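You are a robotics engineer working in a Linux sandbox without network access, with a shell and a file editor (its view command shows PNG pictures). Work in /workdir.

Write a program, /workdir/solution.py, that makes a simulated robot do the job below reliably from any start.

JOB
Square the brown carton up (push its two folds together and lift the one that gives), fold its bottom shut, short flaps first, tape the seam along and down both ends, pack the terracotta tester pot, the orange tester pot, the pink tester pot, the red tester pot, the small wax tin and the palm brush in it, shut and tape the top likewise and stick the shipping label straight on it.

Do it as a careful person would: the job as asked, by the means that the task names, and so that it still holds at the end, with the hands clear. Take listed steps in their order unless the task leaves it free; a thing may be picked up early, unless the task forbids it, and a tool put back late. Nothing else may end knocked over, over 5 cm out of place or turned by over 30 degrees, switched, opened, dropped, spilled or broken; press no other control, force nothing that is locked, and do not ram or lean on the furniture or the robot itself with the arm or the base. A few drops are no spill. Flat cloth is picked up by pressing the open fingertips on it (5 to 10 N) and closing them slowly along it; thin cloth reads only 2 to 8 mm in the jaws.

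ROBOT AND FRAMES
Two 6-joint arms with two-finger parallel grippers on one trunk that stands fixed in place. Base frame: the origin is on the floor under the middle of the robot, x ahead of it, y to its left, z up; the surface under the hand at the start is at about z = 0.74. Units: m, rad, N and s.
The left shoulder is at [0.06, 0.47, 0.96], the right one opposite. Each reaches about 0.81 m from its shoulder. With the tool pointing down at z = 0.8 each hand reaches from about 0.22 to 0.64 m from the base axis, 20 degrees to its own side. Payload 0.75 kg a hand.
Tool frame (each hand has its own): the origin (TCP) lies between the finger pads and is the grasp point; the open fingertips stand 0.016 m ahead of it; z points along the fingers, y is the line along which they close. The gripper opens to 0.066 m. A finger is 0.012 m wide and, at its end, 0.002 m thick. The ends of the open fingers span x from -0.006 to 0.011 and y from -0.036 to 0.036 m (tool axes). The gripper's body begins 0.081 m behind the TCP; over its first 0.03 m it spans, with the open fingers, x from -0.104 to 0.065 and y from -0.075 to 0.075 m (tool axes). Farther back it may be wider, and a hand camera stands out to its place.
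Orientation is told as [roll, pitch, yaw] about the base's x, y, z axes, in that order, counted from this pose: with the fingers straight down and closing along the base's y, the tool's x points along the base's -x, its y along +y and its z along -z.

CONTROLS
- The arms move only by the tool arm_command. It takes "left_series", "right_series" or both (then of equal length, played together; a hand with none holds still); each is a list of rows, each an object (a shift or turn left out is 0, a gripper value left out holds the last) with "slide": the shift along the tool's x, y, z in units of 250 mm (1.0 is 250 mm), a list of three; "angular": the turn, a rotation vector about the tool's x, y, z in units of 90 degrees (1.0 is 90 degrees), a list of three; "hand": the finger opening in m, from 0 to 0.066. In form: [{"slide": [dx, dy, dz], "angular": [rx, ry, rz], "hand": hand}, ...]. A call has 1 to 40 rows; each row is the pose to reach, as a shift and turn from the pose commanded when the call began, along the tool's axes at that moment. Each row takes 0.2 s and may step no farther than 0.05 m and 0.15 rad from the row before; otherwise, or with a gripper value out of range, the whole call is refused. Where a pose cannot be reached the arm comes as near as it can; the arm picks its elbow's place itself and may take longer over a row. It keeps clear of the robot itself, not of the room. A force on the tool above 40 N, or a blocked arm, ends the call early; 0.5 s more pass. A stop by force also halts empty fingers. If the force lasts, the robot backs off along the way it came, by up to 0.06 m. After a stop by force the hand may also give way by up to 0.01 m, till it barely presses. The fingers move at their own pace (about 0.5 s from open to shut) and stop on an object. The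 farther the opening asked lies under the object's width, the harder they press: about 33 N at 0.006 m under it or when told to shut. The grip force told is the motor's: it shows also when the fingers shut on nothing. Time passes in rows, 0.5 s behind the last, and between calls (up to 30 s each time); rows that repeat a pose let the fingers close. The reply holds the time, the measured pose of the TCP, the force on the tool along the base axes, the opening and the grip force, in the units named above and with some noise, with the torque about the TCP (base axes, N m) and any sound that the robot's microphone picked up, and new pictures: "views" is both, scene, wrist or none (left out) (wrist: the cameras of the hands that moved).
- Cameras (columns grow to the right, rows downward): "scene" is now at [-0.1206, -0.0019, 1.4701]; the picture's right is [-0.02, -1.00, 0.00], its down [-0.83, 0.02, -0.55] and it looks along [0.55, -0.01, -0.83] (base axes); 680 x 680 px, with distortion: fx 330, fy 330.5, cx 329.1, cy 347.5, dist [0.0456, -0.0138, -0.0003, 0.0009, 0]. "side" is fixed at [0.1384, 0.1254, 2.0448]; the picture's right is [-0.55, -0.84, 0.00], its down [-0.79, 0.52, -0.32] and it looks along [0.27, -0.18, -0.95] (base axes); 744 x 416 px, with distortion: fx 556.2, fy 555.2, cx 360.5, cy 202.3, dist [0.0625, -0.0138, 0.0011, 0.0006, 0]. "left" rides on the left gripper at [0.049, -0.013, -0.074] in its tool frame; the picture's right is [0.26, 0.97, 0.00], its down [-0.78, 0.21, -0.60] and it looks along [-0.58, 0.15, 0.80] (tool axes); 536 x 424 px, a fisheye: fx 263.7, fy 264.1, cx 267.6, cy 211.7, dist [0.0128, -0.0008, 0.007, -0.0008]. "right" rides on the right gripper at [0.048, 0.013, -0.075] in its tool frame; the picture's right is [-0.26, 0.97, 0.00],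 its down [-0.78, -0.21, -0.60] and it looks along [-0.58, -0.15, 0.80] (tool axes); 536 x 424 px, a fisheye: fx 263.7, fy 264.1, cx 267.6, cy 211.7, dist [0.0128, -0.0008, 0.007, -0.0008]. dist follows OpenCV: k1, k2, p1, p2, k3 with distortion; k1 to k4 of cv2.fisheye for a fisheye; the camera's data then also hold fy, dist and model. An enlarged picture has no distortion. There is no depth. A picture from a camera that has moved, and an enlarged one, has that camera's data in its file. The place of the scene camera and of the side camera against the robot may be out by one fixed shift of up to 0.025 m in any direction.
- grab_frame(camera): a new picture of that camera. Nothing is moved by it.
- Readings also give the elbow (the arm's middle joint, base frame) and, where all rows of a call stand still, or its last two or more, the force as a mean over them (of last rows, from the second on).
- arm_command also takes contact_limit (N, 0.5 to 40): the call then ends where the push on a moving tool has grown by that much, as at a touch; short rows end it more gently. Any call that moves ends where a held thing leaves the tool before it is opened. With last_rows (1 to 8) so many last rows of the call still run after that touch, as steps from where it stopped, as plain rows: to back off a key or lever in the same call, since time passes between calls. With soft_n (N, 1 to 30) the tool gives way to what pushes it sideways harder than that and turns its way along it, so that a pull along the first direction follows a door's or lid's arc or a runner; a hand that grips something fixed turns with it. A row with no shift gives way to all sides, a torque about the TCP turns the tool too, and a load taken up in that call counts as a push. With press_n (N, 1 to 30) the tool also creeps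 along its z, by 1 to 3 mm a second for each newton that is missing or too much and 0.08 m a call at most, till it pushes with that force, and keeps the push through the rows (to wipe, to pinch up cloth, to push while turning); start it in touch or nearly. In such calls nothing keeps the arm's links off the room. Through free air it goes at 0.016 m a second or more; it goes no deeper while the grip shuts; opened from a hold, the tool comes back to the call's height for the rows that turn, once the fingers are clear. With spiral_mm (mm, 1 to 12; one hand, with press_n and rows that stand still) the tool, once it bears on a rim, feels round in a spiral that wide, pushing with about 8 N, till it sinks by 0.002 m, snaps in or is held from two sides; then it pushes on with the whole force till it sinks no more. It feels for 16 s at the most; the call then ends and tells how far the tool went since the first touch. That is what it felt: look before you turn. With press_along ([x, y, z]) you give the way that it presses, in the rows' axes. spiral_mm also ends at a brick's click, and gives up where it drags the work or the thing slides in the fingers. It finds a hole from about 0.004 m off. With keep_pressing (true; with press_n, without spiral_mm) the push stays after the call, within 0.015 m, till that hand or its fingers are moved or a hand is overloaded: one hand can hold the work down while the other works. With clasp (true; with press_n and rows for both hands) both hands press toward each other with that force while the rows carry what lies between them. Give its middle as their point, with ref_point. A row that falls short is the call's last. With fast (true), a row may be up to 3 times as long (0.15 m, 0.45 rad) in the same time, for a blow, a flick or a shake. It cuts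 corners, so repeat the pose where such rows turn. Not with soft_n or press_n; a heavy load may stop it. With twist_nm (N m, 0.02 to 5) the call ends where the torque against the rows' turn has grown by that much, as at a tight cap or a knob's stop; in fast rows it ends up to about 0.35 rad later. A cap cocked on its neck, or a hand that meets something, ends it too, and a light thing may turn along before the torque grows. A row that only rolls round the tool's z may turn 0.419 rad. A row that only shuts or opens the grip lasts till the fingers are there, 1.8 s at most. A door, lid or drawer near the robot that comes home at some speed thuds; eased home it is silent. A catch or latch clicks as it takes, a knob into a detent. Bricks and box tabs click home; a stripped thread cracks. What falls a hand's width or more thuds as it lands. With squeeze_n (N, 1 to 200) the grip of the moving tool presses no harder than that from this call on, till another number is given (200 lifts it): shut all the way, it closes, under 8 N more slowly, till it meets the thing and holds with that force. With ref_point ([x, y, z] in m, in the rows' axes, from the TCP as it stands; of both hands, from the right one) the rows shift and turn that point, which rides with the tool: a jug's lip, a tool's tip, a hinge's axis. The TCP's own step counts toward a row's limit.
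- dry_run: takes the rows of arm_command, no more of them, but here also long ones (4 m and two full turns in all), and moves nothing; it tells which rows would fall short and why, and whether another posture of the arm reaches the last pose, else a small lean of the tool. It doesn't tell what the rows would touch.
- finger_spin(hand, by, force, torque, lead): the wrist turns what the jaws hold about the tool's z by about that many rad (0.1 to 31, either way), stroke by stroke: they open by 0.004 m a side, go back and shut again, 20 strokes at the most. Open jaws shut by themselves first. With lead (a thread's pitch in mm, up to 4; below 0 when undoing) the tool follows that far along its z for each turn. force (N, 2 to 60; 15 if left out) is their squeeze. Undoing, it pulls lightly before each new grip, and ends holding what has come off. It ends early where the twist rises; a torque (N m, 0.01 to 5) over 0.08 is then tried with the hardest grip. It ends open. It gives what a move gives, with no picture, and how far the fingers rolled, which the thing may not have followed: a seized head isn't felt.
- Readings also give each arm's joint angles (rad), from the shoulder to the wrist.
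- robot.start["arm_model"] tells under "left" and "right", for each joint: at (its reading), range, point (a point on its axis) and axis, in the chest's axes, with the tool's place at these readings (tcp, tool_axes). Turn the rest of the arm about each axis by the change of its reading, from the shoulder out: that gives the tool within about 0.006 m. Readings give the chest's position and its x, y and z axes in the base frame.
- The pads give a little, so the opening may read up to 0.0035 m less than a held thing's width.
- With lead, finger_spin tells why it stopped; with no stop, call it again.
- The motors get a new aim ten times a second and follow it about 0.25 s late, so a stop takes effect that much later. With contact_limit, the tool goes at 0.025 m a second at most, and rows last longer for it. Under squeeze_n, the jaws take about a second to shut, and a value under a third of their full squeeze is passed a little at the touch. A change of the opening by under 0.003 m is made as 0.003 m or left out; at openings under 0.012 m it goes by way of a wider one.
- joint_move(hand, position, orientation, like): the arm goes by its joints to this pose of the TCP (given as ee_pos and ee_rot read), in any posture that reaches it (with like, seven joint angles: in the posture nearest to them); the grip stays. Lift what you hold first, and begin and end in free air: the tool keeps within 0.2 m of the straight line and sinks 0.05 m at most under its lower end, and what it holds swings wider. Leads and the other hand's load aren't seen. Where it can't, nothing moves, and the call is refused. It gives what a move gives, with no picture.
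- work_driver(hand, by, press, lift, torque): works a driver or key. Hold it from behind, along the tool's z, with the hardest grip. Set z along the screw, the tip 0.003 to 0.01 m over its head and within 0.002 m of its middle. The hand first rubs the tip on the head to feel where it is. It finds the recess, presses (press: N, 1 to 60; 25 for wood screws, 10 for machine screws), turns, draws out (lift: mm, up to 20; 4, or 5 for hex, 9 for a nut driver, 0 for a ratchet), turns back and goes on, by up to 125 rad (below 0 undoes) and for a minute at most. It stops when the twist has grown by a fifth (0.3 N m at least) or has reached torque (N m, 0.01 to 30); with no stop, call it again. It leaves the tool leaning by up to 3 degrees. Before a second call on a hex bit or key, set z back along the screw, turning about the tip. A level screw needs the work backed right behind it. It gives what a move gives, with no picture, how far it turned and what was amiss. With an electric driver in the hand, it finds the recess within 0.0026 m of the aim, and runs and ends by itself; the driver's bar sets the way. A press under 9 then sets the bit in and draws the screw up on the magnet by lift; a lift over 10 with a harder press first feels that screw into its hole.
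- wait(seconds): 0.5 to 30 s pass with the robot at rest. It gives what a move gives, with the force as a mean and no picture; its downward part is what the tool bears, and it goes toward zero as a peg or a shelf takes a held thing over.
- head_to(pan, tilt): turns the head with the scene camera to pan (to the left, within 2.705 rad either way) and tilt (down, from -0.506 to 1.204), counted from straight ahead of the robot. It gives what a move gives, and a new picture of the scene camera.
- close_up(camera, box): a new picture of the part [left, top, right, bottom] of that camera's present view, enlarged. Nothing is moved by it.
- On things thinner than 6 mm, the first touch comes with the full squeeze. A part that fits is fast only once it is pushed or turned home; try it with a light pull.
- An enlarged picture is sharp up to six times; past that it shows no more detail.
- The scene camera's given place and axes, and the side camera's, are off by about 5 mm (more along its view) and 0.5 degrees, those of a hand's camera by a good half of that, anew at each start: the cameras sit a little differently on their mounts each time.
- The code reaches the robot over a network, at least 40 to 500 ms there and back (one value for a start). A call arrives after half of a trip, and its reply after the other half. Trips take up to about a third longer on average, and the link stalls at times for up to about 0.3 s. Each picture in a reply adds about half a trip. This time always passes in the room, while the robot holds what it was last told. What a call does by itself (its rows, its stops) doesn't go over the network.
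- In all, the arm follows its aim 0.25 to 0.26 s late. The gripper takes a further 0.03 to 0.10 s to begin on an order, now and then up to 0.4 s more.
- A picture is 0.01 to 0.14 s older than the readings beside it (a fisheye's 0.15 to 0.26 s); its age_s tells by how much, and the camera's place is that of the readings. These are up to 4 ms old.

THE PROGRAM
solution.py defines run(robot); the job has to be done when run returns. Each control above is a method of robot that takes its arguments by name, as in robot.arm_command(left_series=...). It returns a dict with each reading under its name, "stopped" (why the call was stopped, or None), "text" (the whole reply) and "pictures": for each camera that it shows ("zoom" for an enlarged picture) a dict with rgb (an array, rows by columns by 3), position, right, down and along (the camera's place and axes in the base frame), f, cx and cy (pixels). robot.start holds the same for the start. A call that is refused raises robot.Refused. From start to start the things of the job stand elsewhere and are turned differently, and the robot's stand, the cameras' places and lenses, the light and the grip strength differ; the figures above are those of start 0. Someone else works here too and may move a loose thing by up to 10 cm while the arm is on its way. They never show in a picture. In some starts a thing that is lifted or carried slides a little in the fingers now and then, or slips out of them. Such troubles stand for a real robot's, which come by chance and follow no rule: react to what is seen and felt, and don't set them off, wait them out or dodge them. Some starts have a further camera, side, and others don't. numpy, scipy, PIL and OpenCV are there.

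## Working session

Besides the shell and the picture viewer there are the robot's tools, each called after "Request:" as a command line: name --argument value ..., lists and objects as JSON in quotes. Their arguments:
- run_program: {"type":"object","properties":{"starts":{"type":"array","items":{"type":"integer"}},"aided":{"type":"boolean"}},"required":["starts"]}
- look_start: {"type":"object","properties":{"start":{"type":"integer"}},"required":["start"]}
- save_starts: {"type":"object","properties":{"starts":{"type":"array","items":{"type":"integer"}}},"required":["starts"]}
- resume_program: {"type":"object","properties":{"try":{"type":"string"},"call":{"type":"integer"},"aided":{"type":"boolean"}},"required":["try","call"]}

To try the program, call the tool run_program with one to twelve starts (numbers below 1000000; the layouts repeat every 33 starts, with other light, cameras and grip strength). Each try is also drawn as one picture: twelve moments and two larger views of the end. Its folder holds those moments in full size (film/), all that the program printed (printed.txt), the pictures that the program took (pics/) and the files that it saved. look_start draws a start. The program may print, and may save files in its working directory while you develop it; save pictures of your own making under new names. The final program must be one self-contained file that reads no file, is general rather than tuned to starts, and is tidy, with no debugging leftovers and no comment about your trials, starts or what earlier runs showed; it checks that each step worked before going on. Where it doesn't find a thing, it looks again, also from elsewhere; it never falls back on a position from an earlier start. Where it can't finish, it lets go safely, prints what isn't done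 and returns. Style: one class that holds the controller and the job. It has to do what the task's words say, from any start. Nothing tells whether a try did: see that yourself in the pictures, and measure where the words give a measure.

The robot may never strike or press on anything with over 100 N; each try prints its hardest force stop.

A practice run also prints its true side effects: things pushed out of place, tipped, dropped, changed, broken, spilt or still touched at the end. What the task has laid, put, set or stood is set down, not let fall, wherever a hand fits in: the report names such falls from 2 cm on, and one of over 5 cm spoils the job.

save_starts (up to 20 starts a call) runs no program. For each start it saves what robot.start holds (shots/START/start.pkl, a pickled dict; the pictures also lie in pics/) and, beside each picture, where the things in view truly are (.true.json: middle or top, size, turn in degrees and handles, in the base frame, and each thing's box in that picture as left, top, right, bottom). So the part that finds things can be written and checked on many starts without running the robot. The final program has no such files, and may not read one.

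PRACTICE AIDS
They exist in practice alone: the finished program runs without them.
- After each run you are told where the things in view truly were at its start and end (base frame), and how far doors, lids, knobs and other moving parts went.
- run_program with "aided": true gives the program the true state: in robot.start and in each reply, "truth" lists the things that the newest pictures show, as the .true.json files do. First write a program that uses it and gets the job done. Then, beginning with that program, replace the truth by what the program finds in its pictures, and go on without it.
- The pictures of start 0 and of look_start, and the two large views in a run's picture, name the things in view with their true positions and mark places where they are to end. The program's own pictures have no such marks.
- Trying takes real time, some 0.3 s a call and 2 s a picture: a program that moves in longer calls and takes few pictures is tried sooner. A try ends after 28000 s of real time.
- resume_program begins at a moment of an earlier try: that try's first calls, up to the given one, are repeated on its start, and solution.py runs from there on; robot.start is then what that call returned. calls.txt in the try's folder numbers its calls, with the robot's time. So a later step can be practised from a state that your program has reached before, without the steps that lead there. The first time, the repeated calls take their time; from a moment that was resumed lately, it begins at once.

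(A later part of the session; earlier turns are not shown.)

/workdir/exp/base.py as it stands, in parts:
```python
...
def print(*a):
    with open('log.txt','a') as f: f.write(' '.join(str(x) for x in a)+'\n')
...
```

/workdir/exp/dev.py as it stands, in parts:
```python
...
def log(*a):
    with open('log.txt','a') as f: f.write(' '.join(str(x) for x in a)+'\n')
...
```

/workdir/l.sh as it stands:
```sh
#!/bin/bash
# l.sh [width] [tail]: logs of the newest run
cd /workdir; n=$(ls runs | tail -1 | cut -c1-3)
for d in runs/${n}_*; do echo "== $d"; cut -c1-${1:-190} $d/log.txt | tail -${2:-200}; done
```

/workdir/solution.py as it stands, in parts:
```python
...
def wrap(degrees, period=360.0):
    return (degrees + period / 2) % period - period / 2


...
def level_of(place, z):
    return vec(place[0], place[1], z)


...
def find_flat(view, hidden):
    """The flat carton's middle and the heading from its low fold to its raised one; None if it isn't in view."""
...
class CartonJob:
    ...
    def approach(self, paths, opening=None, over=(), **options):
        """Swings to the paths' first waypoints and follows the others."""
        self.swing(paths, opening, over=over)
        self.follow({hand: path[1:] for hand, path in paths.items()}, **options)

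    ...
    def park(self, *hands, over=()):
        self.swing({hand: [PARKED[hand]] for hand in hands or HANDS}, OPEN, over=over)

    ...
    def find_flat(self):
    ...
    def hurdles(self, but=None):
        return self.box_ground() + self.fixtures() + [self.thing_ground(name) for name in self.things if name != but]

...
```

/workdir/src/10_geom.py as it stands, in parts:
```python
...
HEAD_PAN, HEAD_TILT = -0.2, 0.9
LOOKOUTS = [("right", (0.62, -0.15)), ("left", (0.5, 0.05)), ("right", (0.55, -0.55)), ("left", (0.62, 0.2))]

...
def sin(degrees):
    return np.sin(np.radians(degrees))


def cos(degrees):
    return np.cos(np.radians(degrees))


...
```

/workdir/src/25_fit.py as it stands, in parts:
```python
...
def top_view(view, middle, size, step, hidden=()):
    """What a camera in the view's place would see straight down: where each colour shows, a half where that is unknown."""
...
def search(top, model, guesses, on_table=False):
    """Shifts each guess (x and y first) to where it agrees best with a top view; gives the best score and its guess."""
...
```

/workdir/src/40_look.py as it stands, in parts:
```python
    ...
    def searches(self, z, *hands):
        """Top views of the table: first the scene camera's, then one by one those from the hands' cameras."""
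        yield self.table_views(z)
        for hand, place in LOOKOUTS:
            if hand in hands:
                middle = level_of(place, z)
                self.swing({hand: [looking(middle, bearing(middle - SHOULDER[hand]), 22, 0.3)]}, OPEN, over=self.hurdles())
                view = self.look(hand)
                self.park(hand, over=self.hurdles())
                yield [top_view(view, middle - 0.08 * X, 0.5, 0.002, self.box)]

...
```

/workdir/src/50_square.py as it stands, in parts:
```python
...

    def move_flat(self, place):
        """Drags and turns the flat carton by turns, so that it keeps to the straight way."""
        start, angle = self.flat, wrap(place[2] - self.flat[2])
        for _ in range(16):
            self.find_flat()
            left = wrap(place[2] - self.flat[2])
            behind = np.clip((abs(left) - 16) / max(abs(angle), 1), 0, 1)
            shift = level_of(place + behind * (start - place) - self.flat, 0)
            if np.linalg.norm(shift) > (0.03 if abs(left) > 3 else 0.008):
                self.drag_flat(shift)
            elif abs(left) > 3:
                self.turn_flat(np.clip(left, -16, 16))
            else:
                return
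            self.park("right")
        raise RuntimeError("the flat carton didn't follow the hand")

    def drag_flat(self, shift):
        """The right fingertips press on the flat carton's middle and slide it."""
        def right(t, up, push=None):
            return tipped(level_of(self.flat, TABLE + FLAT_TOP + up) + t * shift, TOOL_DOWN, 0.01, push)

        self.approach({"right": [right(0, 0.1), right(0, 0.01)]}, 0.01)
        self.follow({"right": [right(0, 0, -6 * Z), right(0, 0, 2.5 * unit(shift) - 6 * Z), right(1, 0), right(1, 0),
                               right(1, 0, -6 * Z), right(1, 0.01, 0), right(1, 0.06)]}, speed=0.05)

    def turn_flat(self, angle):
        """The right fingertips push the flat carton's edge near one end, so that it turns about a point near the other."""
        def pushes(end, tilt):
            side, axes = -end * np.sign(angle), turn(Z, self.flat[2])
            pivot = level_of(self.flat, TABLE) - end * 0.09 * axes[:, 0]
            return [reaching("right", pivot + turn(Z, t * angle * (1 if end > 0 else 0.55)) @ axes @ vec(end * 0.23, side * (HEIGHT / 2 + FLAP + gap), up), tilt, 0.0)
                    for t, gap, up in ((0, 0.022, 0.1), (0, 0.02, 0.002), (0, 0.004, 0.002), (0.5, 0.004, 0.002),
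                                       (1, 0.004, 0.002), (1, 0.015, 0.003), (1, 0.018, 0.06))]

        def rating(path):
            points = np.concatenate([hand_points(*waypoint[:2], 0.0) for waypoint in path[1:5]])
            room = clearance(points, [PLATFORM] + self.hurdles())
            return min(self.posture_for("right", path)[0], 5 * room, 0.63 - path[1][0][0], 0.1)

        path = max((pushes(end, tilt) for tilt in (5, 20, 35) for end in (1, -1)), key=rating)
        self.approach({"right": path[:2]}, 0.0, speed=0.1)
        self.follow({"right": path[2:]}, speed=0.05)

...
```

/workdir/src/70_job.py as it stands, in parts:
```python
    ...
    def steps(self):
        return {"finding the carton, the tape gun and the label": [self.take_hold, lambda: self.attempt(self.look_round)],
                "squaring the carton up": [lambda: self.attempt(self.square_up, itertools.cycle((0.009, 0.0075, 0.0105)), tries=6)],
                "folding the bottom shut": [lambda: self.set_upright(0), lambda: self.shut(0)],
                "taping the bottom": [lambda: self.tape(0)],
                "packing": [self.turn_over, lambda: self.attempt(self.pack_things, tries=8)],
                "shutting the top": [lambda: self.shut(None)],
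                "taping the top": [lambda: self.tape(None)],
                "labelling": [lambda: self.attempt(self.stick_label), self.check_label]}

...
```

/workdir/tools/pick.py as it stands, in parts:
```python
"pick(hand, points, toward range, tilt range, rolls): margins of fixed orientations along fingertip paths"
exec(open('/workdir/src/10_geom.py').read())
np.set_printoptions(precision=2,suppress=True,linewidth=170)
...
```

```bash
cd /workdir && ./l.sh 170 | grep -v "  @"
```

```text
== runs/101_start0
  seeks  73/80 -38/32 -0/0 -0/0
the right hand can't reach [ 0.572 -0.177  0.991]
  #572 box [ 0.4   -0.191  0.843] -58.9 q 0.96 skew -0.1 [1 6 3 0] err 5 3 0 0.5 n2
  seeks  73/80 L70/89 L60/72 L59/84
  #578 things pin[557,132]e[1,-5] red[311,-682]L287e[3,0] ora[460,72]L279e[0,-5] ter[320,56]L157e[1,-4]
#578 t=1182 real=19 > pick right terracotta pot 0.202
  #583 confirm [1 2] q 0.81 err [ 2 -2]
  #600 lowered to 32 at [ 434 -170]
  #607 box [ 0.4   -0.19   0.843] -58.8 q 0.94 skew 0.0 [1 6 3 0] err 5 3 0 0.5 n2
  seeks  72/81 L70/88 L60/73
  #612 things pin[557,132]e[1,-5] red[311,-682]L287e[3,0] ora[460,72]L279e[0,-5]
#614 t=1236 real=68 > pick left orange pot 0.035
  #619 confirm [4 4] q 0.85 err [ 4 -1]
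  #631 lowered to 2 at [330  30]
  #640 box [ 0.4   -0.19   0.843] -58.9 q 0.94 skew -0.1 [2 6 3 1] err 5 2 0 0.5 n2
  seeks  73/80 L71/88 L68/90
  #645 things pin[557,132]e[1,-5] red[311,-682]L287e[3,0] ora[334,36]L3e[2,-4]
#645 t=1279 real=105 > pick right orange pot 0.202
  #650 confirm [0 2] q 0.86 err [ 2 -2]
  #667 lowered to 18 at [ 364 -209]
  #675 box [ 0.4   -0.19   0.843] -58.8 q 0.94 skew 0.1 [1 6 3 0] err 5 3 0 0.5 n2
  seeks  73/80 L71/88
  #679 things pin[557,132]e[1,-5] red[311,-682]L287e[3,0]
#681 t=1346 real=160 > pick left pink pot 0.035
  #686 confirm [4 3] q 0.81 err [ 4 -2]
  #698 lowered to 2 at [330  30]
  #707 box [ 0.4   -0.19   0.843] -58.9 q 0.94 skew -0.1 [2 6 3 0] err 5 2 0 0.4 n2
  seeks  L70/88 69/88
  #711 things red[311,-682]L287e[3,0] pin[334,25]e[1,-4]
#711 t=1388 real=193 > pick right pink pot 0.202
  #716 confirm [1 2] q 0.87 err [ 3 -2]
  #733 lowered to 19 at [ 462 -223]
  #740 box [ 0.4   -0.19   0.843] -58.8 q 0.91 skew -0.0 [1 6 3 1] err 5 3 0 0.5 n2
  seeks  L70/89
  #743 things red[311,-682]L287e[3,0]
#743 t=1438 real=237 > pick right red pot 0.202
  #748 confirm [-1  1] q 0.78 err [1 1]
  #764 lowered to 18 at [ 399 -261]
  #771 box [ 0.4   -0.191  0.843] -58.8 q 0.90 skew 0.1 [1 6 3 0] err 5 3 0 0.5 n2
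  seeks 
  #773 things 
     terracotta pot [0.453, -0.173, 0.772] 7
     orange pot [0.355, -0.208, 0.765] 88
     pink pot [0.463, -0.224, 0.773] 0
     red pot [0.394, -0.26, 0.769] 88
     wax tin [0.413, -0.21, 0.761] 8
     palm brush [0.425, -0.147, 0.762] 92
end #780 t=1500 real=284
```

```bash
cd /workdir; cat > tmp/p.py <<'E'
from tools.ed import *
sub('src/10_geom.py','[("right", (0.62, -0.15)), ("left", (0.5, 0.05)), ("right", (0.55, -0.55)), ("left", (0.62, 0.2))]','[("right", (0.56, -0.15)), ("left", (0.45, 0.08)), ("right", (0.5, -0.55)), ("left", (0.56, 0.2))]')
sub('src/40_look.py','SHOULDER[hand]), 22, 0.3)]','SHOULDER[hand]), 15, 0.34)]','top_view(view, middle - 0.08 * X, 0.5','top_view(view, middle, 0.5')
E
PYTHONPATH=. python3 tmp/p.py; grep -v "^  @" runs/089_start0/log.txt | head -42 | cut -c1-130; grep -A3 "> open_carton" runs/089_start3/log.txt | cut -c1-130
```

```text
  #8 flat [  0.562  -0.273 -99.261] err 23 -9 0.5
  #51 flat [  0.562  -0.273 -99.275] err 23 -9 0.5
  #54 gun [ 0.429 -0.56  -7.863] err 10 -1 0.1
  #57 label [ 0.61   0.029 12.393] err 0 -4 0.4
  #58 flat [  0.542  -0.266 -99.308] err 3 -2 0.4
  #66 things red[375,8]e[2,-4] ora[450,138]e[1,-5] pin[293,-6]e[2,-3] ter[330,-84]e[2,-3] wax[463,31]e[1,-4] pal[321,-190]e[2,-2]
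#68 t=118 real=105 > pick left palm brush 0.09
  #73 confirm [-1  3] q 0.88 err [1 1]
#91 t=176 real=135 > pick left terracotta pot 0.09
  #96 confirm [0 2] q 0.89 err [ 2 -1]
#114 t=211 real=159 > pick left pink pot 0.09
  #119 confirm [1 3] q 0.89 err [ 3 -1]
#137 t=246 real=182 > pick right red pot 0.09
  #142 confirm [2 0] q 0.88 err [ 4 -4]
#160 t=287 real=209 > pick right wax tin 0.09
  #165 confirm [2 0] q 0.89 err [ 3 -4]
  #182 flat [  0.542  -0.266 -99.323] err 3 -2 0.4
#182 t=329 real=234 > drag_flat [-0.14   0.032  0.   ]
  #189 flat [   0.413   -0.237 -111.558] err 3 -3 0.1
#189 t=347 real=246 > drag_flat [ 0.096 -0.021  0.   ]
  #196 flat [   0.509   -0.26  -126.059] err 3 -3 0.8
#196 t=365 real=257 > drag_flat [ 0.032 -0.006  0.   ]
  #203 flat [   0.542   -0.267 -120.853] err 3 -3 0.6
#203 t=381 real=269 > turn_flat 16.0
  #210 flat [  0.55   -0.251 -95.177] err 4 -2 0.6
#210 t=394 real=279 > drag_flat [-0.177  0.024  0.   ]
  #217 flat [  0.376  -0.228 -47.361] err 2 -2 0.5
#217 t=413 real=291 > drag_flat [ 0.142 -0.033  0.   ]
  #224 flat [   0.513   -0.266 -104.311] err 4 -2 0.7
#224 t=432 real=303 > drag_flat [-0.067  0.022  0.   ]
  #231 flat [  0.447  -0.242 -91.374] err 3 -2 0.3
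#231 t=449 real=313 > drag_flat [-0.074  0.015  0.   ]
  #238 flat [  0.374  -0.226 -74.616] err 3 -2 0.2
#238 t=466 real=323 > turn_flat -5.384
  #245 flat [  0.368  -0.22  -84.239] err 2 -2 0.6
#245 t=480 real=331 > turn_flat 4.239
  #252 flat [  0.366  -0.222 -81.009] err 2 -2 -0.2
#252 t=500 real=342 > drag_flat [ 0.007 -0.005  0.   ]
  #259 flat [  0.376  -0.229 -83.059] err 2 -2 1.2
#259 t=516 real=353 > turn_flat 3.059
  #266 flat [  0.374  -0.232 -80.775] err 2 -2 0.6
#266 t=535 real=364 > open_carton 0.009
#141 t=298 real=207 > open_carton 0.009
  #146 flat [  0.461  -0.206 -70.657] err -2 0 0.7
#152 !! open_carton: the folds didn't give
#152 t=330 real=231 > let_go left
--
#177 t=372 real=261 > open_carton 0.008
  #182 flat [  0.457  -0.201 -69.137] err -3 0 0.4
#188 !! open_carton: the folds didn't give
#188 t=403 real=286 > let_go left
--
#213 t=445 real=318 > open_carton 0.01
  #218 flat [  0.463  -0.207 -70.526] err -2 0 0.9
  #234 box [ 0.475 -0.241  0.823] -70.8 q 0.91 skew -1.8 [-5  0  0  0] err 1 -2 0 -0.1 n3
  @234 brown carton [0.476, -0.241, 0.742] y-71.0 t0 | red tape gun [0.455, -0.582, 0.769] y-12.0 t0 | Bb=0 Bw=89 Fb=0 Rb=-0 Rw=91
```

```bash
cd /workdir && cat > tmp/q2.py <<'E'
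import re,glob,numpy as np
num=lambda s:np.array([float(x) for x in re.findall(r'-?\d+\.?\d*',s)])
for f in sorted(glob.glob('runs/0[89]*/log.txt')+glob.glob('runs/1*/log.txt')):
    if int(f[5:8])<LO: continue
    L=open(f).read().split('\n'); last=None; act=None
    for l in L:
        m=re.search(r'flat \[(.*?)\]',l)
        if '> drag_flat' in l: act=('d',num(l.split('drag_flat')[1])[:2])
        elif '> turn_flat' in l: act=('t',num(l.split('turn_flat')[1])[0])
        elif m and '>' not in l:
            p=num(m.group(1))
            if act:
                a=np.radians(last[2]); A=np.array([[np.cos(a),np.sin(a)],[-np.sin(a),np.cos(a)]])
                d=np.round(A@(p-last)[:2]*1e3).astype(int)
                out.append((act[0],f[5:-8].replace('start',''),np.round(A@act[1]*1e3).astype(int).tolist() if act[0]=='d' else round(act[1]),d.tolist(),round(p[2]-last[2])))
            last=p; act=None
E
python3 - <<'E'
LO=82; out=[]
exec(open('/workdir/tmp/q2.py').read())
print(' | '.join(f'{o[1]} {o[2]} {o[4]}' for o in out if o[0]=='d'))
print(' | '.join(f'{o[2]}>{o[4]} {o[3]}' for o in out if o[0]=='t'))
E
```

```text
084_1 [267, 379] 0 | 084_1 [268, 378] 13 | 084_1 [360, 304] 0 | 084_12 [436, 186] -1 | 084_12 [433, 192] -12 | 084_12 [384, 278] -1 | 084_12 [378, 285] -1 | 084_12 [374, 290] 0 | 084_12 [372, 293] -1 | 084_12 [368, 298] 0 | 084_12 [369, 297] 0 | 084_12 [369, 298] 0 | 084_12 [367, 300] 0 | 084_12 [366, 300] 0 | 084_12 [365, 301] 0 | 084_12 [364, 304] 0 | 084_12 [362, 305] 0 | 084_4 [-85, 448] -1 | 084_4 [-90, 447] 52 | 084_4 [300, 344] 3 | 088_1 [-80, -21] 0 | 088_1 [5, 15] 0 | 088_12 [-40, -14] -1 | 088_12 [32, -19] 1 | 088_12 [18, -29] 0 | 088_2 [-26, 20] 1 | 088_2 [-30, -43] 2 | 088_2 [-29, -27] -2 | 088_2 [20, 17] 1 | 088_7 [10, -45] -3 | 088_7 [10, 17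] -4 | 089_0 [-9, -143] -12 | 089_0 [-16, 97] -15 | 089_0 [-14, 29] 5 | 089_0 [-8, -178] 48 | 089_0 [120, 82] -57 | 089_0 [-5, -70] 13 | 089_0 [-13, -74] 17 | 089_0 [6, 6] -2 | 089_3 [-51, 53] -4 | 089_3 [4, -8] 0 | 089_3 [-11, -3] 1 | 089_5 [1, -16] 1 | 089_6 [-2, -15] 0 | 089_8 [-111, -18] -1 | 089_9 [11, -39] -2
13>15 [5, -17] | -16>-33 [-23, 16] | 12>23 [-16, -10] | -11>-23 [-19, 8] | 12>14 [-2, 16] | -16>-15 [1, 24] | -16>-12 [-7, 30] | -16>-33 [-24, 16] | -14>-26 [-21, 2] | 12>8 [8, -14] | 4>3 [-1, -2] | 16>16 [2, -25] | 11>10 [-1, -20] | 4>4 [1, -8] | 16>26 [-18, -1] | -5>-10 [-7, -4] | 4>3 [2, -2] | 3>2 [3, -2] | -8>-5 [0, 4] | -3>-2 [0, 2] | -3>-2 [1, 2] | 16>8 [2, -10] | 7>9 [-4, 10] | -3>-6 [-7, -3] | 14>10 [6, -7] | 5>5 [-3, 3] | 11>6 [4, -5] | 6>2 [-1, -2] | 4>1 [0, 0]
```

```bash
cd /workdir && cat > tmp/p.py <<'E'
from tools.ed import *
f='src/50_square.py'
cut(f,'    def move_flat(','    def drag_flat(','''    def move_flat(self, place):
        """Drags and turns the flat carton by turns, so that it keeps to the straight way."""
        start, angle, behind = self.flat, max(abs(wrap(place[2] - self.flat[2])), 1), 1
        for _ in range(30):
            self.find_flat()
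            left = wrap(place[2] - self.flat[2])
            behind = np.clip((abs(left) - 16) / angle, 0, behind)
            shift = level_of(place + behind * (start - place) - self.flat, 0)
            if np.linalg.norm(shift) > (0.03 if abs(left) > 4 else 0.008) and abs(left) < behind * angle + 18:
                self.drag_flat(shift * min(0.055 / np.linalg.norm(shift), 1))
            elif abs(left) > 4:
                self.turn_flat(np.clip(left, -16, 16))
            else:
                return
            self.park("right", over=self.hurdles())
        raise RuntimeError("the flat carton didn't follow the hand")

''')
sub(f,'self.approach({"right": [right(0, 0.1), right(0, 0.01)]}, 0.01)','self.approach({"right": [right(0, 0.1), right(0, 0.01)]}, 0.01, self.hurdles())','self.approach({"right": path[:2]}, 0.0, speed=0.1)','self.approach({"right": path[:2]}, 0.0, self.hurdles(), speed=0.1)')
sub('src/70_job.py','itertools.cycle((0.009, 0.0075, 0.0105)), tries=6','itertools.cycle((0.009, 0.0105, 0.0075, 0.012)), tries=8')
E
PYTHONPATH=. python3 tmp/p.py; cat exp/full.py; ./b.sh full 88_1 159 2>&1 | tail -3 | cut -c1-200; ./b.sh e66 100 560 | tail -1;  ./b.sh full; python3 -m pyflakes solution.py 2>&1 | head
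```

```text
def script(b):
    b.work()
DRY t=2 line 1951, in run line 1994, in script line 1829, in work line 1815, in <lambda> line 1739, in attempt line 1748, in look_round line 939, in survey line 911, in turn_head line 418, in table_co
end #166 t=2 real=0

DRY t=287 ok
python3.13: No module named pyflakes
```

Request:
run_program --starts '[1,2,3,7,8,10,11,13,14,22]' --aided true

```text
start 1: the program ran to its end; ended at 1029 s after 438 calls; force stops 0; side effects: none; picture: runs/102_start1/film.png
truly, at the start (base frame, m): brown carton middle [0.419, -0.204, 0.742], turned -86.0 degrees; terracotta tester pot middle [0.334, -0.029, 0.766], turned -31.0 degrees; brown carton inside top [0.374, -0.207, 0.823], turned -86.0 degrees; orange tester pot middle [0.353, 0.105, 0.766], turned -20.0 degrees; pink tester pot middle [0.303, 0.196, 0.766], turned -135.0 degrees; red tester pot middle [0.539, 0.071, 0.766], turned 92.0 degrees; small wax tin middle [0.429, 0.147, 0.754], turned 89.0 degrees; palm brush middle [0.451, -0.007, 0.771], turned -180.0 degrees; shipping label middle [0.631, 0.092, 0.815], turned -74.0 degrees; brown carton left bottom flap middle [0.33, -0.18, 0.748], turned to 0.0 degrees (shut 90.0, open 0.0); brown carton front bottom flap middle [0.328, -0.21, 0.742], turned to 0.0 degrees (shut 90.0, open 0.0); brown carton left wall middle [0.417, -0.174, 0.748], turned to 2.0 degrees (shut 90.0, open 0.0); brown carton back bottom flap middle [0.338, -0.37, 0.751], turned to 0.0 degrees (shut 90.0, open 0.0); brown carton left top flap middle [0.504, -0.168, 0.748], turned to 0.0 degrees (shut 90.0, open 0.0); brown carton front top flap middle [0.51, -0.198, 0.742], turned to 0.0 degrees (shut 90.0, open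 0.0); brown carton back wall middle [0.43, -0.364, 0.751], turned to 178.0 degrees (shut 90.0, open 0.0)
truly, at the end (base frame, m): brown carton middle [0.319, -0.221, 0.871], turned -61.0 degrees; terracotta tester pot middle [0.449, 0.071, 0.766], turned -16.0 degrees; brown carton inside top [0.391, -0.182, 0.916], turned -61.0 degrees; orange tester pot middle [0.353, 0.105, 0.766], turned -20.0 degrees; pink tester pot middle [0.303, 0.196, 0.766], turned -135.0 degrees; red tester pot middle [0.539, 0.071, 0.766], turned 92.0 degrees; small wax tin middle [0.429, 0.147, 0.754], turned 89.0 degrees; palm brush middle [0.589, -0.048, 0.771], turned 169.0 degrees; shipping label middle [0.631, 0.092, 0.815], turned -74.0 degrees; brown carton right wall middle [0.446, -0.282, 0.871], turned to 88.5 degrees (shut 90.0, open 0.0); brown carton right bottom flap middle [0.427, -0.246, 0.918], turned to 90.0 degrees (shut 90.0, open 0.0); brown carton front bottom flap middle [0.355, -0.202, 0.922], turned to 90.2 degrees (shut 90.0, open 0.0); brown carton right top flap middle [0.446, -0.282, 0.784], turned to 0.0 degrees (shut 90.0, open 0.0); spindle middle [0.365, -0.815, 0.808], turned -90.0 degrees; brown carton front top flap middle [0.319, -0.221, 0.78], turned to -0.5 degrees (shut 90.0, open 0.0); brown carton back bottom flap middle [0.429, -0.166, 0.922], turned to 90.3 degrees (shut 90.0, open 0.0)
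truly, parts that move: brown carton left bottom flap turns from 90 (shut) to 0 (open) degrees: 0 at the start, 0 to 105.2 on the way, 90 at the end; brown carton front bottom flap turns from 90 (shut) to 0 (open) degrees: 0 at the start, 0 to 90.3 on the way, 90.2 at the end; brown carton left wall turns from 90 (shut) to 0 (open) degrees: 2 at the start, 2 to 134.8 on the way, 88.5 at the end; brown carton back bottom flap turns from 90 (shut) to 0 (open) degrees: 0 at the start, 0 to 90.3 on the way, 90.3 at the end; brown carton left top flap turns from 90 (shut) to 0 (open) degrees: 0 at the start, 0 to 0.4 on the way, 0.3 at the end; brown carton front top flap turns from 90 (shut) to 0 (open) degrees: 0 at the start, -1 to 0.4 on the way, -0.5 at the end; brown carton back wall turns from 90 (shut) to 0 (open) degrees: 178 at the start, 45.2 to 178 on the way, 91.5 at the end; brown carton back top flap turns from 90 (shut) to 0 (open) degrees: 0 at the start, 0 to 0 on the way, 0 at the end
Stopped, as stopped in row 14 (right hand): the held thing left the tool; the commanded pose is now the measured one. Not done: taping the bottom; packing; shutting the top; taping the top; labelling.

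start 2: the program ran to its end; ended at 390 s after 199 calls; force stops 0; side effects: none; picture: runs/102_start2/film.png
truly, at the start (base frame, m): brown carton middle [0.39, -0.278, 0.742], turned -8.0 degrees; terracotta tester pot middle [0.316, -0.032, 0.766], turned -95.0 degrees; brown carton inside top [0.384, -0.322, 0.823], turned -8.0 degrees; orange tester pot middle [0.465, 0.098, 0.766], turned 41.0 degrees; pink tester pot middle [0.394, -0.043, 0.766], turned -125.0 degrees; red tester pot middle [0.314, 0.066, 0.766], turned 125.0 degrees; small wax tin middle [0.59, 0.079, 0.754], turned 3.0 degrees; palm brush middle [0.473, -0.083, 0.771], turned 91.0 degrees; shipping label middle [0.571, -0.049, 0.815], turned -100.0 degrees; brown carton left bottom flap middle [0.348, -0.36, 0.748], turned to 0.0 degrees (shut 90.0, open 0.0); brown carton left wall middle [0.36, -0.274, 0.748], turned to 2.0 degrees (shut 90.0, open 0.0); brown carton front bottom flap middle [0.377, -0.368, 0.742], turned to 0.0 degrees (shut 90.0, open 0.0); brown carton left top flap middle [0.373, -0.187, 0.748], turned to 0.0 degrees (shut 90.0, open 0.0); brown carton front top flap middle [0.403, -0.187, 0.742], turned to 0.0 degrees (shut 90.0, open 0.0); brown carton back bottom flap middle [0.536, -0.39, 0.751], turned to 0.0 degrees (shut 90.0, open 0.0); brown carton back wall middle [0.549, -0.3, 0.751], turned to 178.0 degrees (shut 90.0, open 0.0)
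truly, at the end (base frame, m): brown carton middle [0.436, -0.271, 0.742], turned -61.0 degrees; terracotta tester pot middle [0.322, -0.515, 0.766], turned 167.0 degrees; brown carton inside top [0.397, -0.292, 0.823], turned -61.0 degrees; orange tester pot middle [0.465, 0.098, 0.766], turned 41.0 degrees; pink tester pot middle [0.277, -0.432, 0.766], turned 174.0 degrees; red tester pot middle [0.314, 0.066, 0.766], turned 125.0 degrees; small wax tin middle [0.59, 0.079, 0.754], turned 3.0 degrees; palm brush middle [0.399, 0.047, 0.771], turned 68.0 degrees; shipping label middle [0.571, -0.049, 0.815], turned -100.0 degrees; brown carton back bottom flap middle [0.352, -0.308, 0.905], turned to 0.3 degrees (shut 90.0, open 0.0); brown carton right bottom flap middle [0.412, -0.407, 0.823], turned to 0.0 degrees (shut 90.0, open 0.0); brown carton back wall middle [0.432, -0.263, 0.905], turned to 87.0 degrees (shut 90.0, open 0.0); red tape gun middle [0.452, -0.612, 0.769], turned -11.0 degrees; brown carton front bottom flap middle [0.356, -0.315, 0.742], turned to 0.1 degrees (shut 90.0, open 0.0); brown carton left bottom flap middle [0.303, -0.212, 0.823], turned to -0.0 degrees (shut 90.0, open 0.0); brown carton right top flap middle [0.565, -0.322, 0.823], turned to -0.1 degrees (shut 90.0, open 0.0)
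truly, parts that move: brown carton left bottom flap turns from 90 (shut) to 0 (open) degrees: 0 at the start, 0 to 0 on the way, -0 at the end; brown carton left wall turns from 90 (shut) to 0 (open) degrees: 2 at the start, 2 to 135 on the way, 93 at the end; brown carton front bottom flap turns from 90 (shut) to 0 (open) degrees: 0 at the start, 0 to 0.1 on the way, 0.1 at the end; brown carton left top flap turns from 90 (shut) to 0 (open) degrees: 0 at the start, 0 to 0 on the way, -0 at the end; brown carton front top flap turns from 90 (shut) to 0 (open) degrees: 0 at the start, 0 to 0.1 on the way, 0.1 at the end; brown carton back bottom flap turns from 90 (shut) to 0 (open) degrees: 0 at the start, 0 to 0.3 on the way, 0.3 at the end; brown carton back wall turns from 90 (shut) to 0 (open) degrees: 178 at the start, 45 to 178 on the way, 87 at the end; brown carton back top flap turns from 90 (shut) to 0 (open) degrees: 0 at the start, 0 to 0.5 on the way, 0.5 at the end
Stopped, as the right hand can't reach [ 0.273 -0.312  1.005]. Not done: folding the bottom shut; taping the bottom; packing; shutting the top; taping the top; labelling.

start 3: the program ran to its end; ended at 498 s after 259 calls; force stops 0; side effects: none; picture: runs/102_start3/film.png
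truly, at the start (base frame, m): brown carton middle [0.402, -0.207, 0.742], turned -60.0 degrees; terracotta tester pot middle [0.314, 0.043, 0.766], turned -68.0 degrees; brown carton inside top [0.364, -0.229, 0.823], turned -60.0 degrees; orange tester pot middle [0.292, 0.152, 0.766], turned -49.0 degrees; pink tester pot middle [0.423, 0.022, 0.766], turned -81.0 degrees; red tester pot middle [0.39, 0.132, 0.766], turned -46.0 degrees; small wax tin middle [0.497, 0.121, 0.754], turned 28.0 degrees; palm brush middle [0.534, -0.029, 0.771], turned -21.0 degrees; shipping label middle [0.621, 0.074, 0.815], turned -90.0 degrees; brown carton left bottom flap middle [0.311, -0.224, 0.748], turned to 0.0 degrees (shut 90.0, open 0.0); brown carton left wall middle [0.387, -0.181, 0.748], turned to 2.0 degrees (shut 90.0, open 0.0); brown carton front bottom flap middle [0.323, -0.252, 0.742], turned to 0.0 degrees (shut 90.0, open 0.0); brown carton left top flap middle [0.463, -0.137, 0.748], turned to 0.0 degrees (shut 90.0, open 0.0); brown carton back bottom flap middle [0.403, -0.391, 0.751], turned to 0.0 degrees (shut 90.0, open 0.0); brown carton front top flap middle [0.481, -0.161, 0.742], turned to 0.0 degrees (shut 90.0, open 0.0); brown carton back wall middle [0.482, -0.345, 0.751], turned to 178.0 degrees (shut 90.0, open 0.0)
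truly, at the end (base frame, m): brown carton middle [0.473, -0.22, 0.742], turned -69.0 degrees; terracotta tester pot middle [0.314, 0.043, 0.766], turned -68.0 degrees; brown carton inside top [0.431, -0.236, 0.823], turned -69.0 degrees; orange tester pot middle [0.292, 0.152, 0.766], turned -49.0 degrees; pink tester pot middle [0.611, -0.046, 0.766], turned -85.0 degrees; red tester pot middle [0.39, 0.132, 0.766], turned -46.0 degrees; small wax tin middle [0.497, 0.121, 0.754], turned 28.0 degrees; palm brush middle [0.29, -0.384, 0.771], turned 8.0 degrees; shipping label middle [0.621, 0.074, 0.815], turned -90.0 degrees; brown carton back bottom flap middle [0.432, -0.367, 0.848], turned to 0.1 degrees (shut 90.0, open 0.0); brown carton right bottom flap middle [0.453, -0.412, 0.793], turned to -0.0 degrees (shut 90.0, open 0.0); red tape gun middle [0.455, -0.582, 0.769], turned -12.0 degrees; brown carton back wall middle [0.517, -0.334, 0.848], turned to 140.1 degrees (shut 90.0, open 0.0); spindle middle [0.365, -0.815, 0.808], turned -90.0 degrees; brown carton left bottom flap middle [0.373, -0.205, 0.796], turned to 0.0 degrees (shut 90.0, open 0.0); brown carton front bottom flap middle [0.388, -0.253, 0.742], turned to 0.2 degrees (shut 90.0, open 0.0)
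truly, parts that move: brown carton left bottom flap turns from 90 (shut) to 0 (open) degrees: 0 at the start, 0 to 0 on the way, 0 at the end; brown carton left wall turns from 90 (shut) to 0 (open) degrees: 2 at the start, 2 to 98.4 on the way, 39.9 at the end; brown carton front bottom flap turns from 90 (shut) to 0 (open) degrees: 0 at the start, 0 to 0.2 on the way, 0.2 at the end; brown carton left top flap turns from 90 (shut) to 0 (open) degrees: 0 at the start, 0 to 0 on the way, 0 at the end; brown carton back bottom flap turns from 90 (shut) to 0 (open) degrees: 0 at the start, 0 to 0.1 on the way, 0.1 at the end; brown carton front top flap turns from 90 (shut) to 0 (open) degrees: 0 at the start, 0 to 0.2 on the way, 0.2 at the end; brown carton back wall turns from 90 (shut) to 0 (open) degrees: 178 at the start, 81.6 to 178 on the way, 140.1 at the end; brown carton back top flap turns from 90 (shut) to 0 (open) degrees: 0 at the start, -0.5 to 0 on the way, -0.4 at the end
the folds didn't give; trying again
the carton didn't stay square; trying again
the flat carton is not to be seen; trying again
the flat carton is not to be seen; trying again
the flat carton is not to be seen; trying again
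the flat carton is not to be seen; trying again
the flat carton is not to be seen; trying again
Stopped, as the flat carton is not to be seen. Not done: squaring the carton up; folding the bottom shut; taping the bottom; packing; shutting the top; taping the top; labelling.

start 7: the program ran to its end; ended at 1433 s after 741 calls; force stops 0; side effects: none; picture: runs/102_start7/film.png
truly, at the start (base frame, m): terracotta tester pot middle [0.268, 0.125, 0.766], turned 96.0 degrees; brown carton inside top [0.473, -0.133, 0.823], turned -97.0 degrees; orange tester pot middle [0.289, -0.007, 0.766], turned -87.0 degrees; pink tester pot middle [0.41, 0.068, 0.766], turned 176.0 degrees; red tester pot middle [0.351, 0.138, 0.766], turned -22.0 degrees; small wax tin middle [0.434, 0.146, 0.754], turned -66.0 degrees; palm brush middle [0.316, -0.151, 0.771], turned -176.0 degrees; shipping label middle [0.601, 0.082, 0.815], turned -93.0 degrees; brown carton left bottom flap middle [0.434, -0.098, 0.748], turned to 0.0 degrees (shut 90.0, open 0.0); brown carton front bottom flap middle [0.427, -0.127, 0.742], turned to 0.0 degrees (shut 90.0, open 0.0); brown carton back bottom flap middle [0.408, -0.286, 0.751], turned to 0.0 degrees (shut 90.0, open 0.0); brown carton left wall middle [0.521, -0.108, 0.748], turned to 2.0 degrees (shut 90.0, open 0.0); brown carton back wall middle [0.498, -0.297, 0.751], turned to 178.0 degrees (shut 90.0, open 0.0); label feeder middle [0.627, 0.081, 0.777], turned -93.0 degrees; brown carton left top flap middle [0.608, -0.118, 0.748], turned to 0.0 degrees (shut 90.0, open 0.0); brown carton front top flap middle [0.608, -0.149, 0.742], turned to 0.0 degrees (shut 90.0, open 0.0)
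truly, at the end (base frame, m): brown carton middle [0.469, -0.149, 0.792], turned -60.0 degrees; terracotta tester pot middle [0.44, -0.178, 0.769], turned 19.0 degrees; orange tester pot middle [0.364, -0.213, 0.769], turned 19.0 degrees; pink tester pot middle [0.467, -0.227, 0.773], turned 106.0 degrees; red tester pot middle [0.401, -0.266, 0.773], turned 178.0 degrees; small wax tin middle [0.395, -0.13, 0.761], turned -21.0 degrees; palm brush middle [0.336, -0.159, 0.778], turned -158.0 degrees; shipping label middle [0.375, -0.206, 0.845], turned -149.0 degrees; red tape gun middle [0.476, -0.614, 0.769], turned 11.0 degrees; brown carton right top flap middle [0.435, -0.253, 0.839], turned to 89.9 degrees (shut 90.0, open 0.0); brown carton back top flap middle [0.365, -0.213, 0.843], turned to 90.2 degrees (shut 90.0, open 0.0); brown carton back wall middle [0.329, -0.234, 0.792], turned to 90.9 degrees (shut 90.0, open 0.0); brown carton right wall middle [0.456, -0.288, 0.792], turned to 89.1 degrees (shut 90.0, open 0.0); spindle middle [0.365, -0.815, 0.808], turned -90.0 degrees; spindle middle [0.365, -0.875, 0.808], turned -90.0 degrees; brown carton back bottom flap middle [0.365, -0.213, 0.742], turned to 90.0 degrees (shut 90.0, open 0.0)
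truly, parts that move: brown carton left bottom flap turns from 90 (shut) to 0 (open) degrees: 0 at the start, 0 to 105.1 on the way, 89.7 at the end; brown carton front bottom flap turns from 90 (shut) to 0 (open) degrees: 0 at the start, 0 to 90.3 on the way, 90 at the end; brown carton back bottom flap turns from 90 (shut) to 0 (open) degrees: 0 at the start, 0 to 90.3 on the way, 90 at the end; brown carton left wall turns from 90 (shut) to 0 (open) degrees: 2 at the start, 2 to 134.9 on the way, 89.1 at the end; brown carton back wall turns from 90 (shut) to 0 (open) degrees: 178 at the start, 45.1 to 178 on the way, 90.9 at the end; brown carton left top flap turns from 90 (shut) to 0 (open) degrees: 0 at the start, 0 to 100.9 on the way, 89.9 at the end; brown carton front top flap turns from 90 (shut) to 0 (open) degrees: 0 at the start, -0.4 to 90.3 on the way, 90.2 at the end; brown carton back top flap turns from 90 (shut) to 0 (open) degrees: 0 at the start, 0 to 90.3 on the way, 90.2 at the end
stopped in row 8 (right hand): the held thing left the tool; the commanded pose is now the measured one; trying again
The carton is packed, taped and labelled.

start 8: the program ran to its end; ended at 1479 s after 854 calls; force stops 0; side effects: none; picture: runs/102_start8/film.png
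truly, at the start (base frame, m): brown carton middle [0.423, -0.178, 0.742], turned -87.0 degrees; terracotta tester pot middle [0.357, -0.014, 0.766], turned -96.0 degrees; brown carton inside top [0.379, -0.18, 0.823], turned -87.0 degrees; orange tester pot middle [0.559, 0.05, 0.766], turned -17.0 degrees; pink tester pot middle [0.353, 0.068, 0.766], turned 140.0 degrees; red tester pot middle [0.44, -0.002, 0.766], turned -51.0 degrees; small wax tin middle [0.604, -0.041, 0.754], turned 137.0 degrees; palm brush middle [0.394, 0.152, 0.771], turned -111.0 degrees; shipping label middle [0.662, 0.103, 0.815], turned -77.0 degrees; brown carton left bottom flap middle [0.334, -0.153, 0.748], turned to 0.0 degrees (shut 90.0, open 0.0); brown carton front bottom flap middle [0.332, -0.183, 0.742], turned to 0.0 degrees (shut 90.0, open 0.0); brown carton left wall middle [0.421, -0.148, 0.748], turned to 2.0 degrees (shut 90.0, open 0.0); brown carton back bottom flap middle [0.342, -0.343, 0.751], turned to 0.0 degrees (shut 90.0, open 0.0); brown carton left top flap middle [0.509, -0.143, 0.748], turned to 0.0 degrees (shut 90.0, open 0.0); brown carton back wall middle [0.433, -0.337, 0.751], turned to 178.0 degrees (shut 90.0, open 0.0); brown carton front top flap middle [0.514, -0.172, 0.742], turned to 0.0 degrees (shut 90.0, open 0.0)
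truly, at the end (base frame, m): brown carton middle [0.467, -0.15, 0.792], turned -60.0 degrees; terracotta tester pot middle [0.441, -0.176, 0.769], turned -106.0 degrees; brown carton inside top [0.396, -0.192, 0.748], turned -60.0 degrees; orange tester pot middle [0.357, -0.222, 0.769], turned 91.0 degrees; pink tester pot middle [0.464, -0.228, 0.773], turned 48.0 degrees; red tester pot middle [0.396, -0.269, 0.773], turned 153.0 degrees; small wax tin middle [0.394, -0.13, 0.761], turned 179.0 degrees; palm brush middle [0.33, -0.162, 0.778], turned 8.0 degrees; shipping label middle [0.368, -0.214, 0.845], turned -149.0 degrees; red tape gun middle [0.494, -0.518, 0.769], turned 12.0 degrees; brown carton right top flap middle [0.432, -0.256, 0.839], turned to 89.9 degrees (shut 90.0, open 0.0); brown carton back top flap middle [0.363, -0.218, 0.843], turned to 90.2 degrees (shut 90.0, open 0.0); brown carton back wall middle [0.328, -0.238, 0.792], turned to 92.1 degrees (shut 90.0, open 0.0); brown carton right wall middle [0.454, -0.291, 0.792], turned to 87.9 degrees (shut 90.0, open 0.0); spindle middle [0.415, -0.815, 0.808], turned -90.0 degrees; brown carton back bottom flap middle [0.363, -0.218, 0.742], turned to 90.0 degrees (shut 90.0, open 0.0)
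truly, parts that move: brown carton left bottom flap turns from 90 (shut) to 0 (open) degrees: 0 at the start, 0 to 106.3 on the way, 89.7 at the end; brown carton front bottom flap turns from 90 (shut) to 0 (open) degrees: 0 at the start, -0.7 to 90.3 on the way, 90 at the end; brown carton left wall turns from 90 (shut) to 0 (open) degrees: 2 at the start, 2 to 134.6 on the way, 87.9 at the end; brown carton back bottom flap turns from 90 (shut) to 0 (open) degrees: 0 at the start, 0 to 90.3 on the way, 90 at the end; brown carton left top flap turns from 90 (shut) to 0 (open) degrees: 0 at the start, 0 to 104.7 on the way, 89.9 at the end; brown carton back wall turns from 90 (shut) to 0 (open) degrees: 178 at the start, 45.4 to 178 on the way, 92.1 at the end; brown carton front top flap turns from 90 (shut) to 0 (open) degrees: 0 at the start, -0.2 to 90.3 on the way, 90.2 at the end; brown carton back top flap turns from 90 (shut) to 0 (open) degrees: 0 at the start, -0.9 to 90.3 on the way, 90.2 at the end
stopped in row 5 (right hand): the held thing left the tool; the commanded pose is now the measured one; trying again
no hand can move the wax tin aside; trying again
The carton is packed, taped and labelled.

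start 10: the program ran to its end; ended at 1204 s after 731 calls; force stops 0; side effects: none; picture: runs/102_start10/film.png
truly, at the start (base frame, m): brown carton middle [0.4, -0.239, 0.742], turned -92.0 degrees; terracotta tester pot middle [0.291, -0.038, 0.766], turned 125.0 degrees; brown carton inside top [0.355, -0.237, 0.823], turned -92.0 degrees; orange tester pot middle [0.296, 0.068, 0.766], turned -113.0 degrees; pink tester pot middle [0.454, -0.08, 0.766], turned -100.0 degrees; red tester pot middle [0.604, -0.139, 0.766], turned 10.0 degrees; small wax tin middle [0.378, 0.01, 0.754], turned 71.0 degrees; palm brush middle [0.452, 0.023, 0.771], turned 101.0 degrees; shipping label middle [0.596, 0.044, 0.815], turned -107.0 degrees; brown carton back wall middle [0.393, -0.398, 0.751], turned to 178.0 degrees (shut 90.0, open 0.0); brown carton left bottom flap middle [0.314, -0.205, 0.748], turned to 0.0 degrees (shut 90.0, open 0.0); brown carton back top flap middle [0.484, -0.402, 0.751], turned to 0.0 degrees (shut 90.0, open 0.0); brown carton left wall middle [0.401, -0.208, 0.748], turned to 2.0 degrees (shut 90.0, open 0.0); brown carton back bottom flap middle [0.302, -0.394, 0.751], turned to 0.0 degrees (shut 90.0, open 0.0); label feeder middle [0.621, 0.037, 0.777], turned -107.0 degrees; brown carton front top flap middle [0.491, -0.242, 0.742], turned to 0.0 degrees (shut 90.0, open 0.0)
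truly, at the end (base frame, m): brown carton middle [0.464, -0.142, 0.792], turned -59.0 degrees; terracotta tester pot middle [0.438, -0.171, 0.77], turned 77.0 degrees; brown carton inside top [0.394, -0.185, 0.748], turned -59.0 degrees; orange tester pot middle [0.352, -0.21, 0.77], turned 19.0 degrees; pink tester pot middle [0.458, -0.218, 0.773], turned -153.0 degrees; red tester pot middle [0.396, -0.263, 0.773], turned -127.0 degrees; small wax tin middle [0.396, -0.112, 0.761], turned -159.0 degrees; palm brush middle [0.332, -0.65, 0.759], turned 78.0 degrees; shipping label middle [0.596, 0.044, 0.815], turned -107.0 degrees; brown carton back top flap middle [0.327, -0.23, 0.884], turned to 1.3 degrees (shut 90.0, open 0.0); brown carton right top flap middle [0.453, -0.282, 0.88], turned to 0.0 degrees (shut 90.0, open 0.0); brown carton back wall middle [0.326, -0.231, 0.792], turned to 91.7 degrees (shut 90.0, open 0.0); brown carton right wall middle [0.453, -0.282, 0.792], turned to 88.3 degrees (shut 90.0, open 0.0); red tape gun middle [0.52, -0.613, 0.769], turned 1.0 degrees; brown carton right bottom flap middle [0.431, -0.248, 0.746], turned to 89.9 degrees (shut 90.0, open 0.0); brown carton back bottom flap middle [0.361, -0.21, 0.742], turned to 90.2 degrees (shut 90.0, open 0.0)
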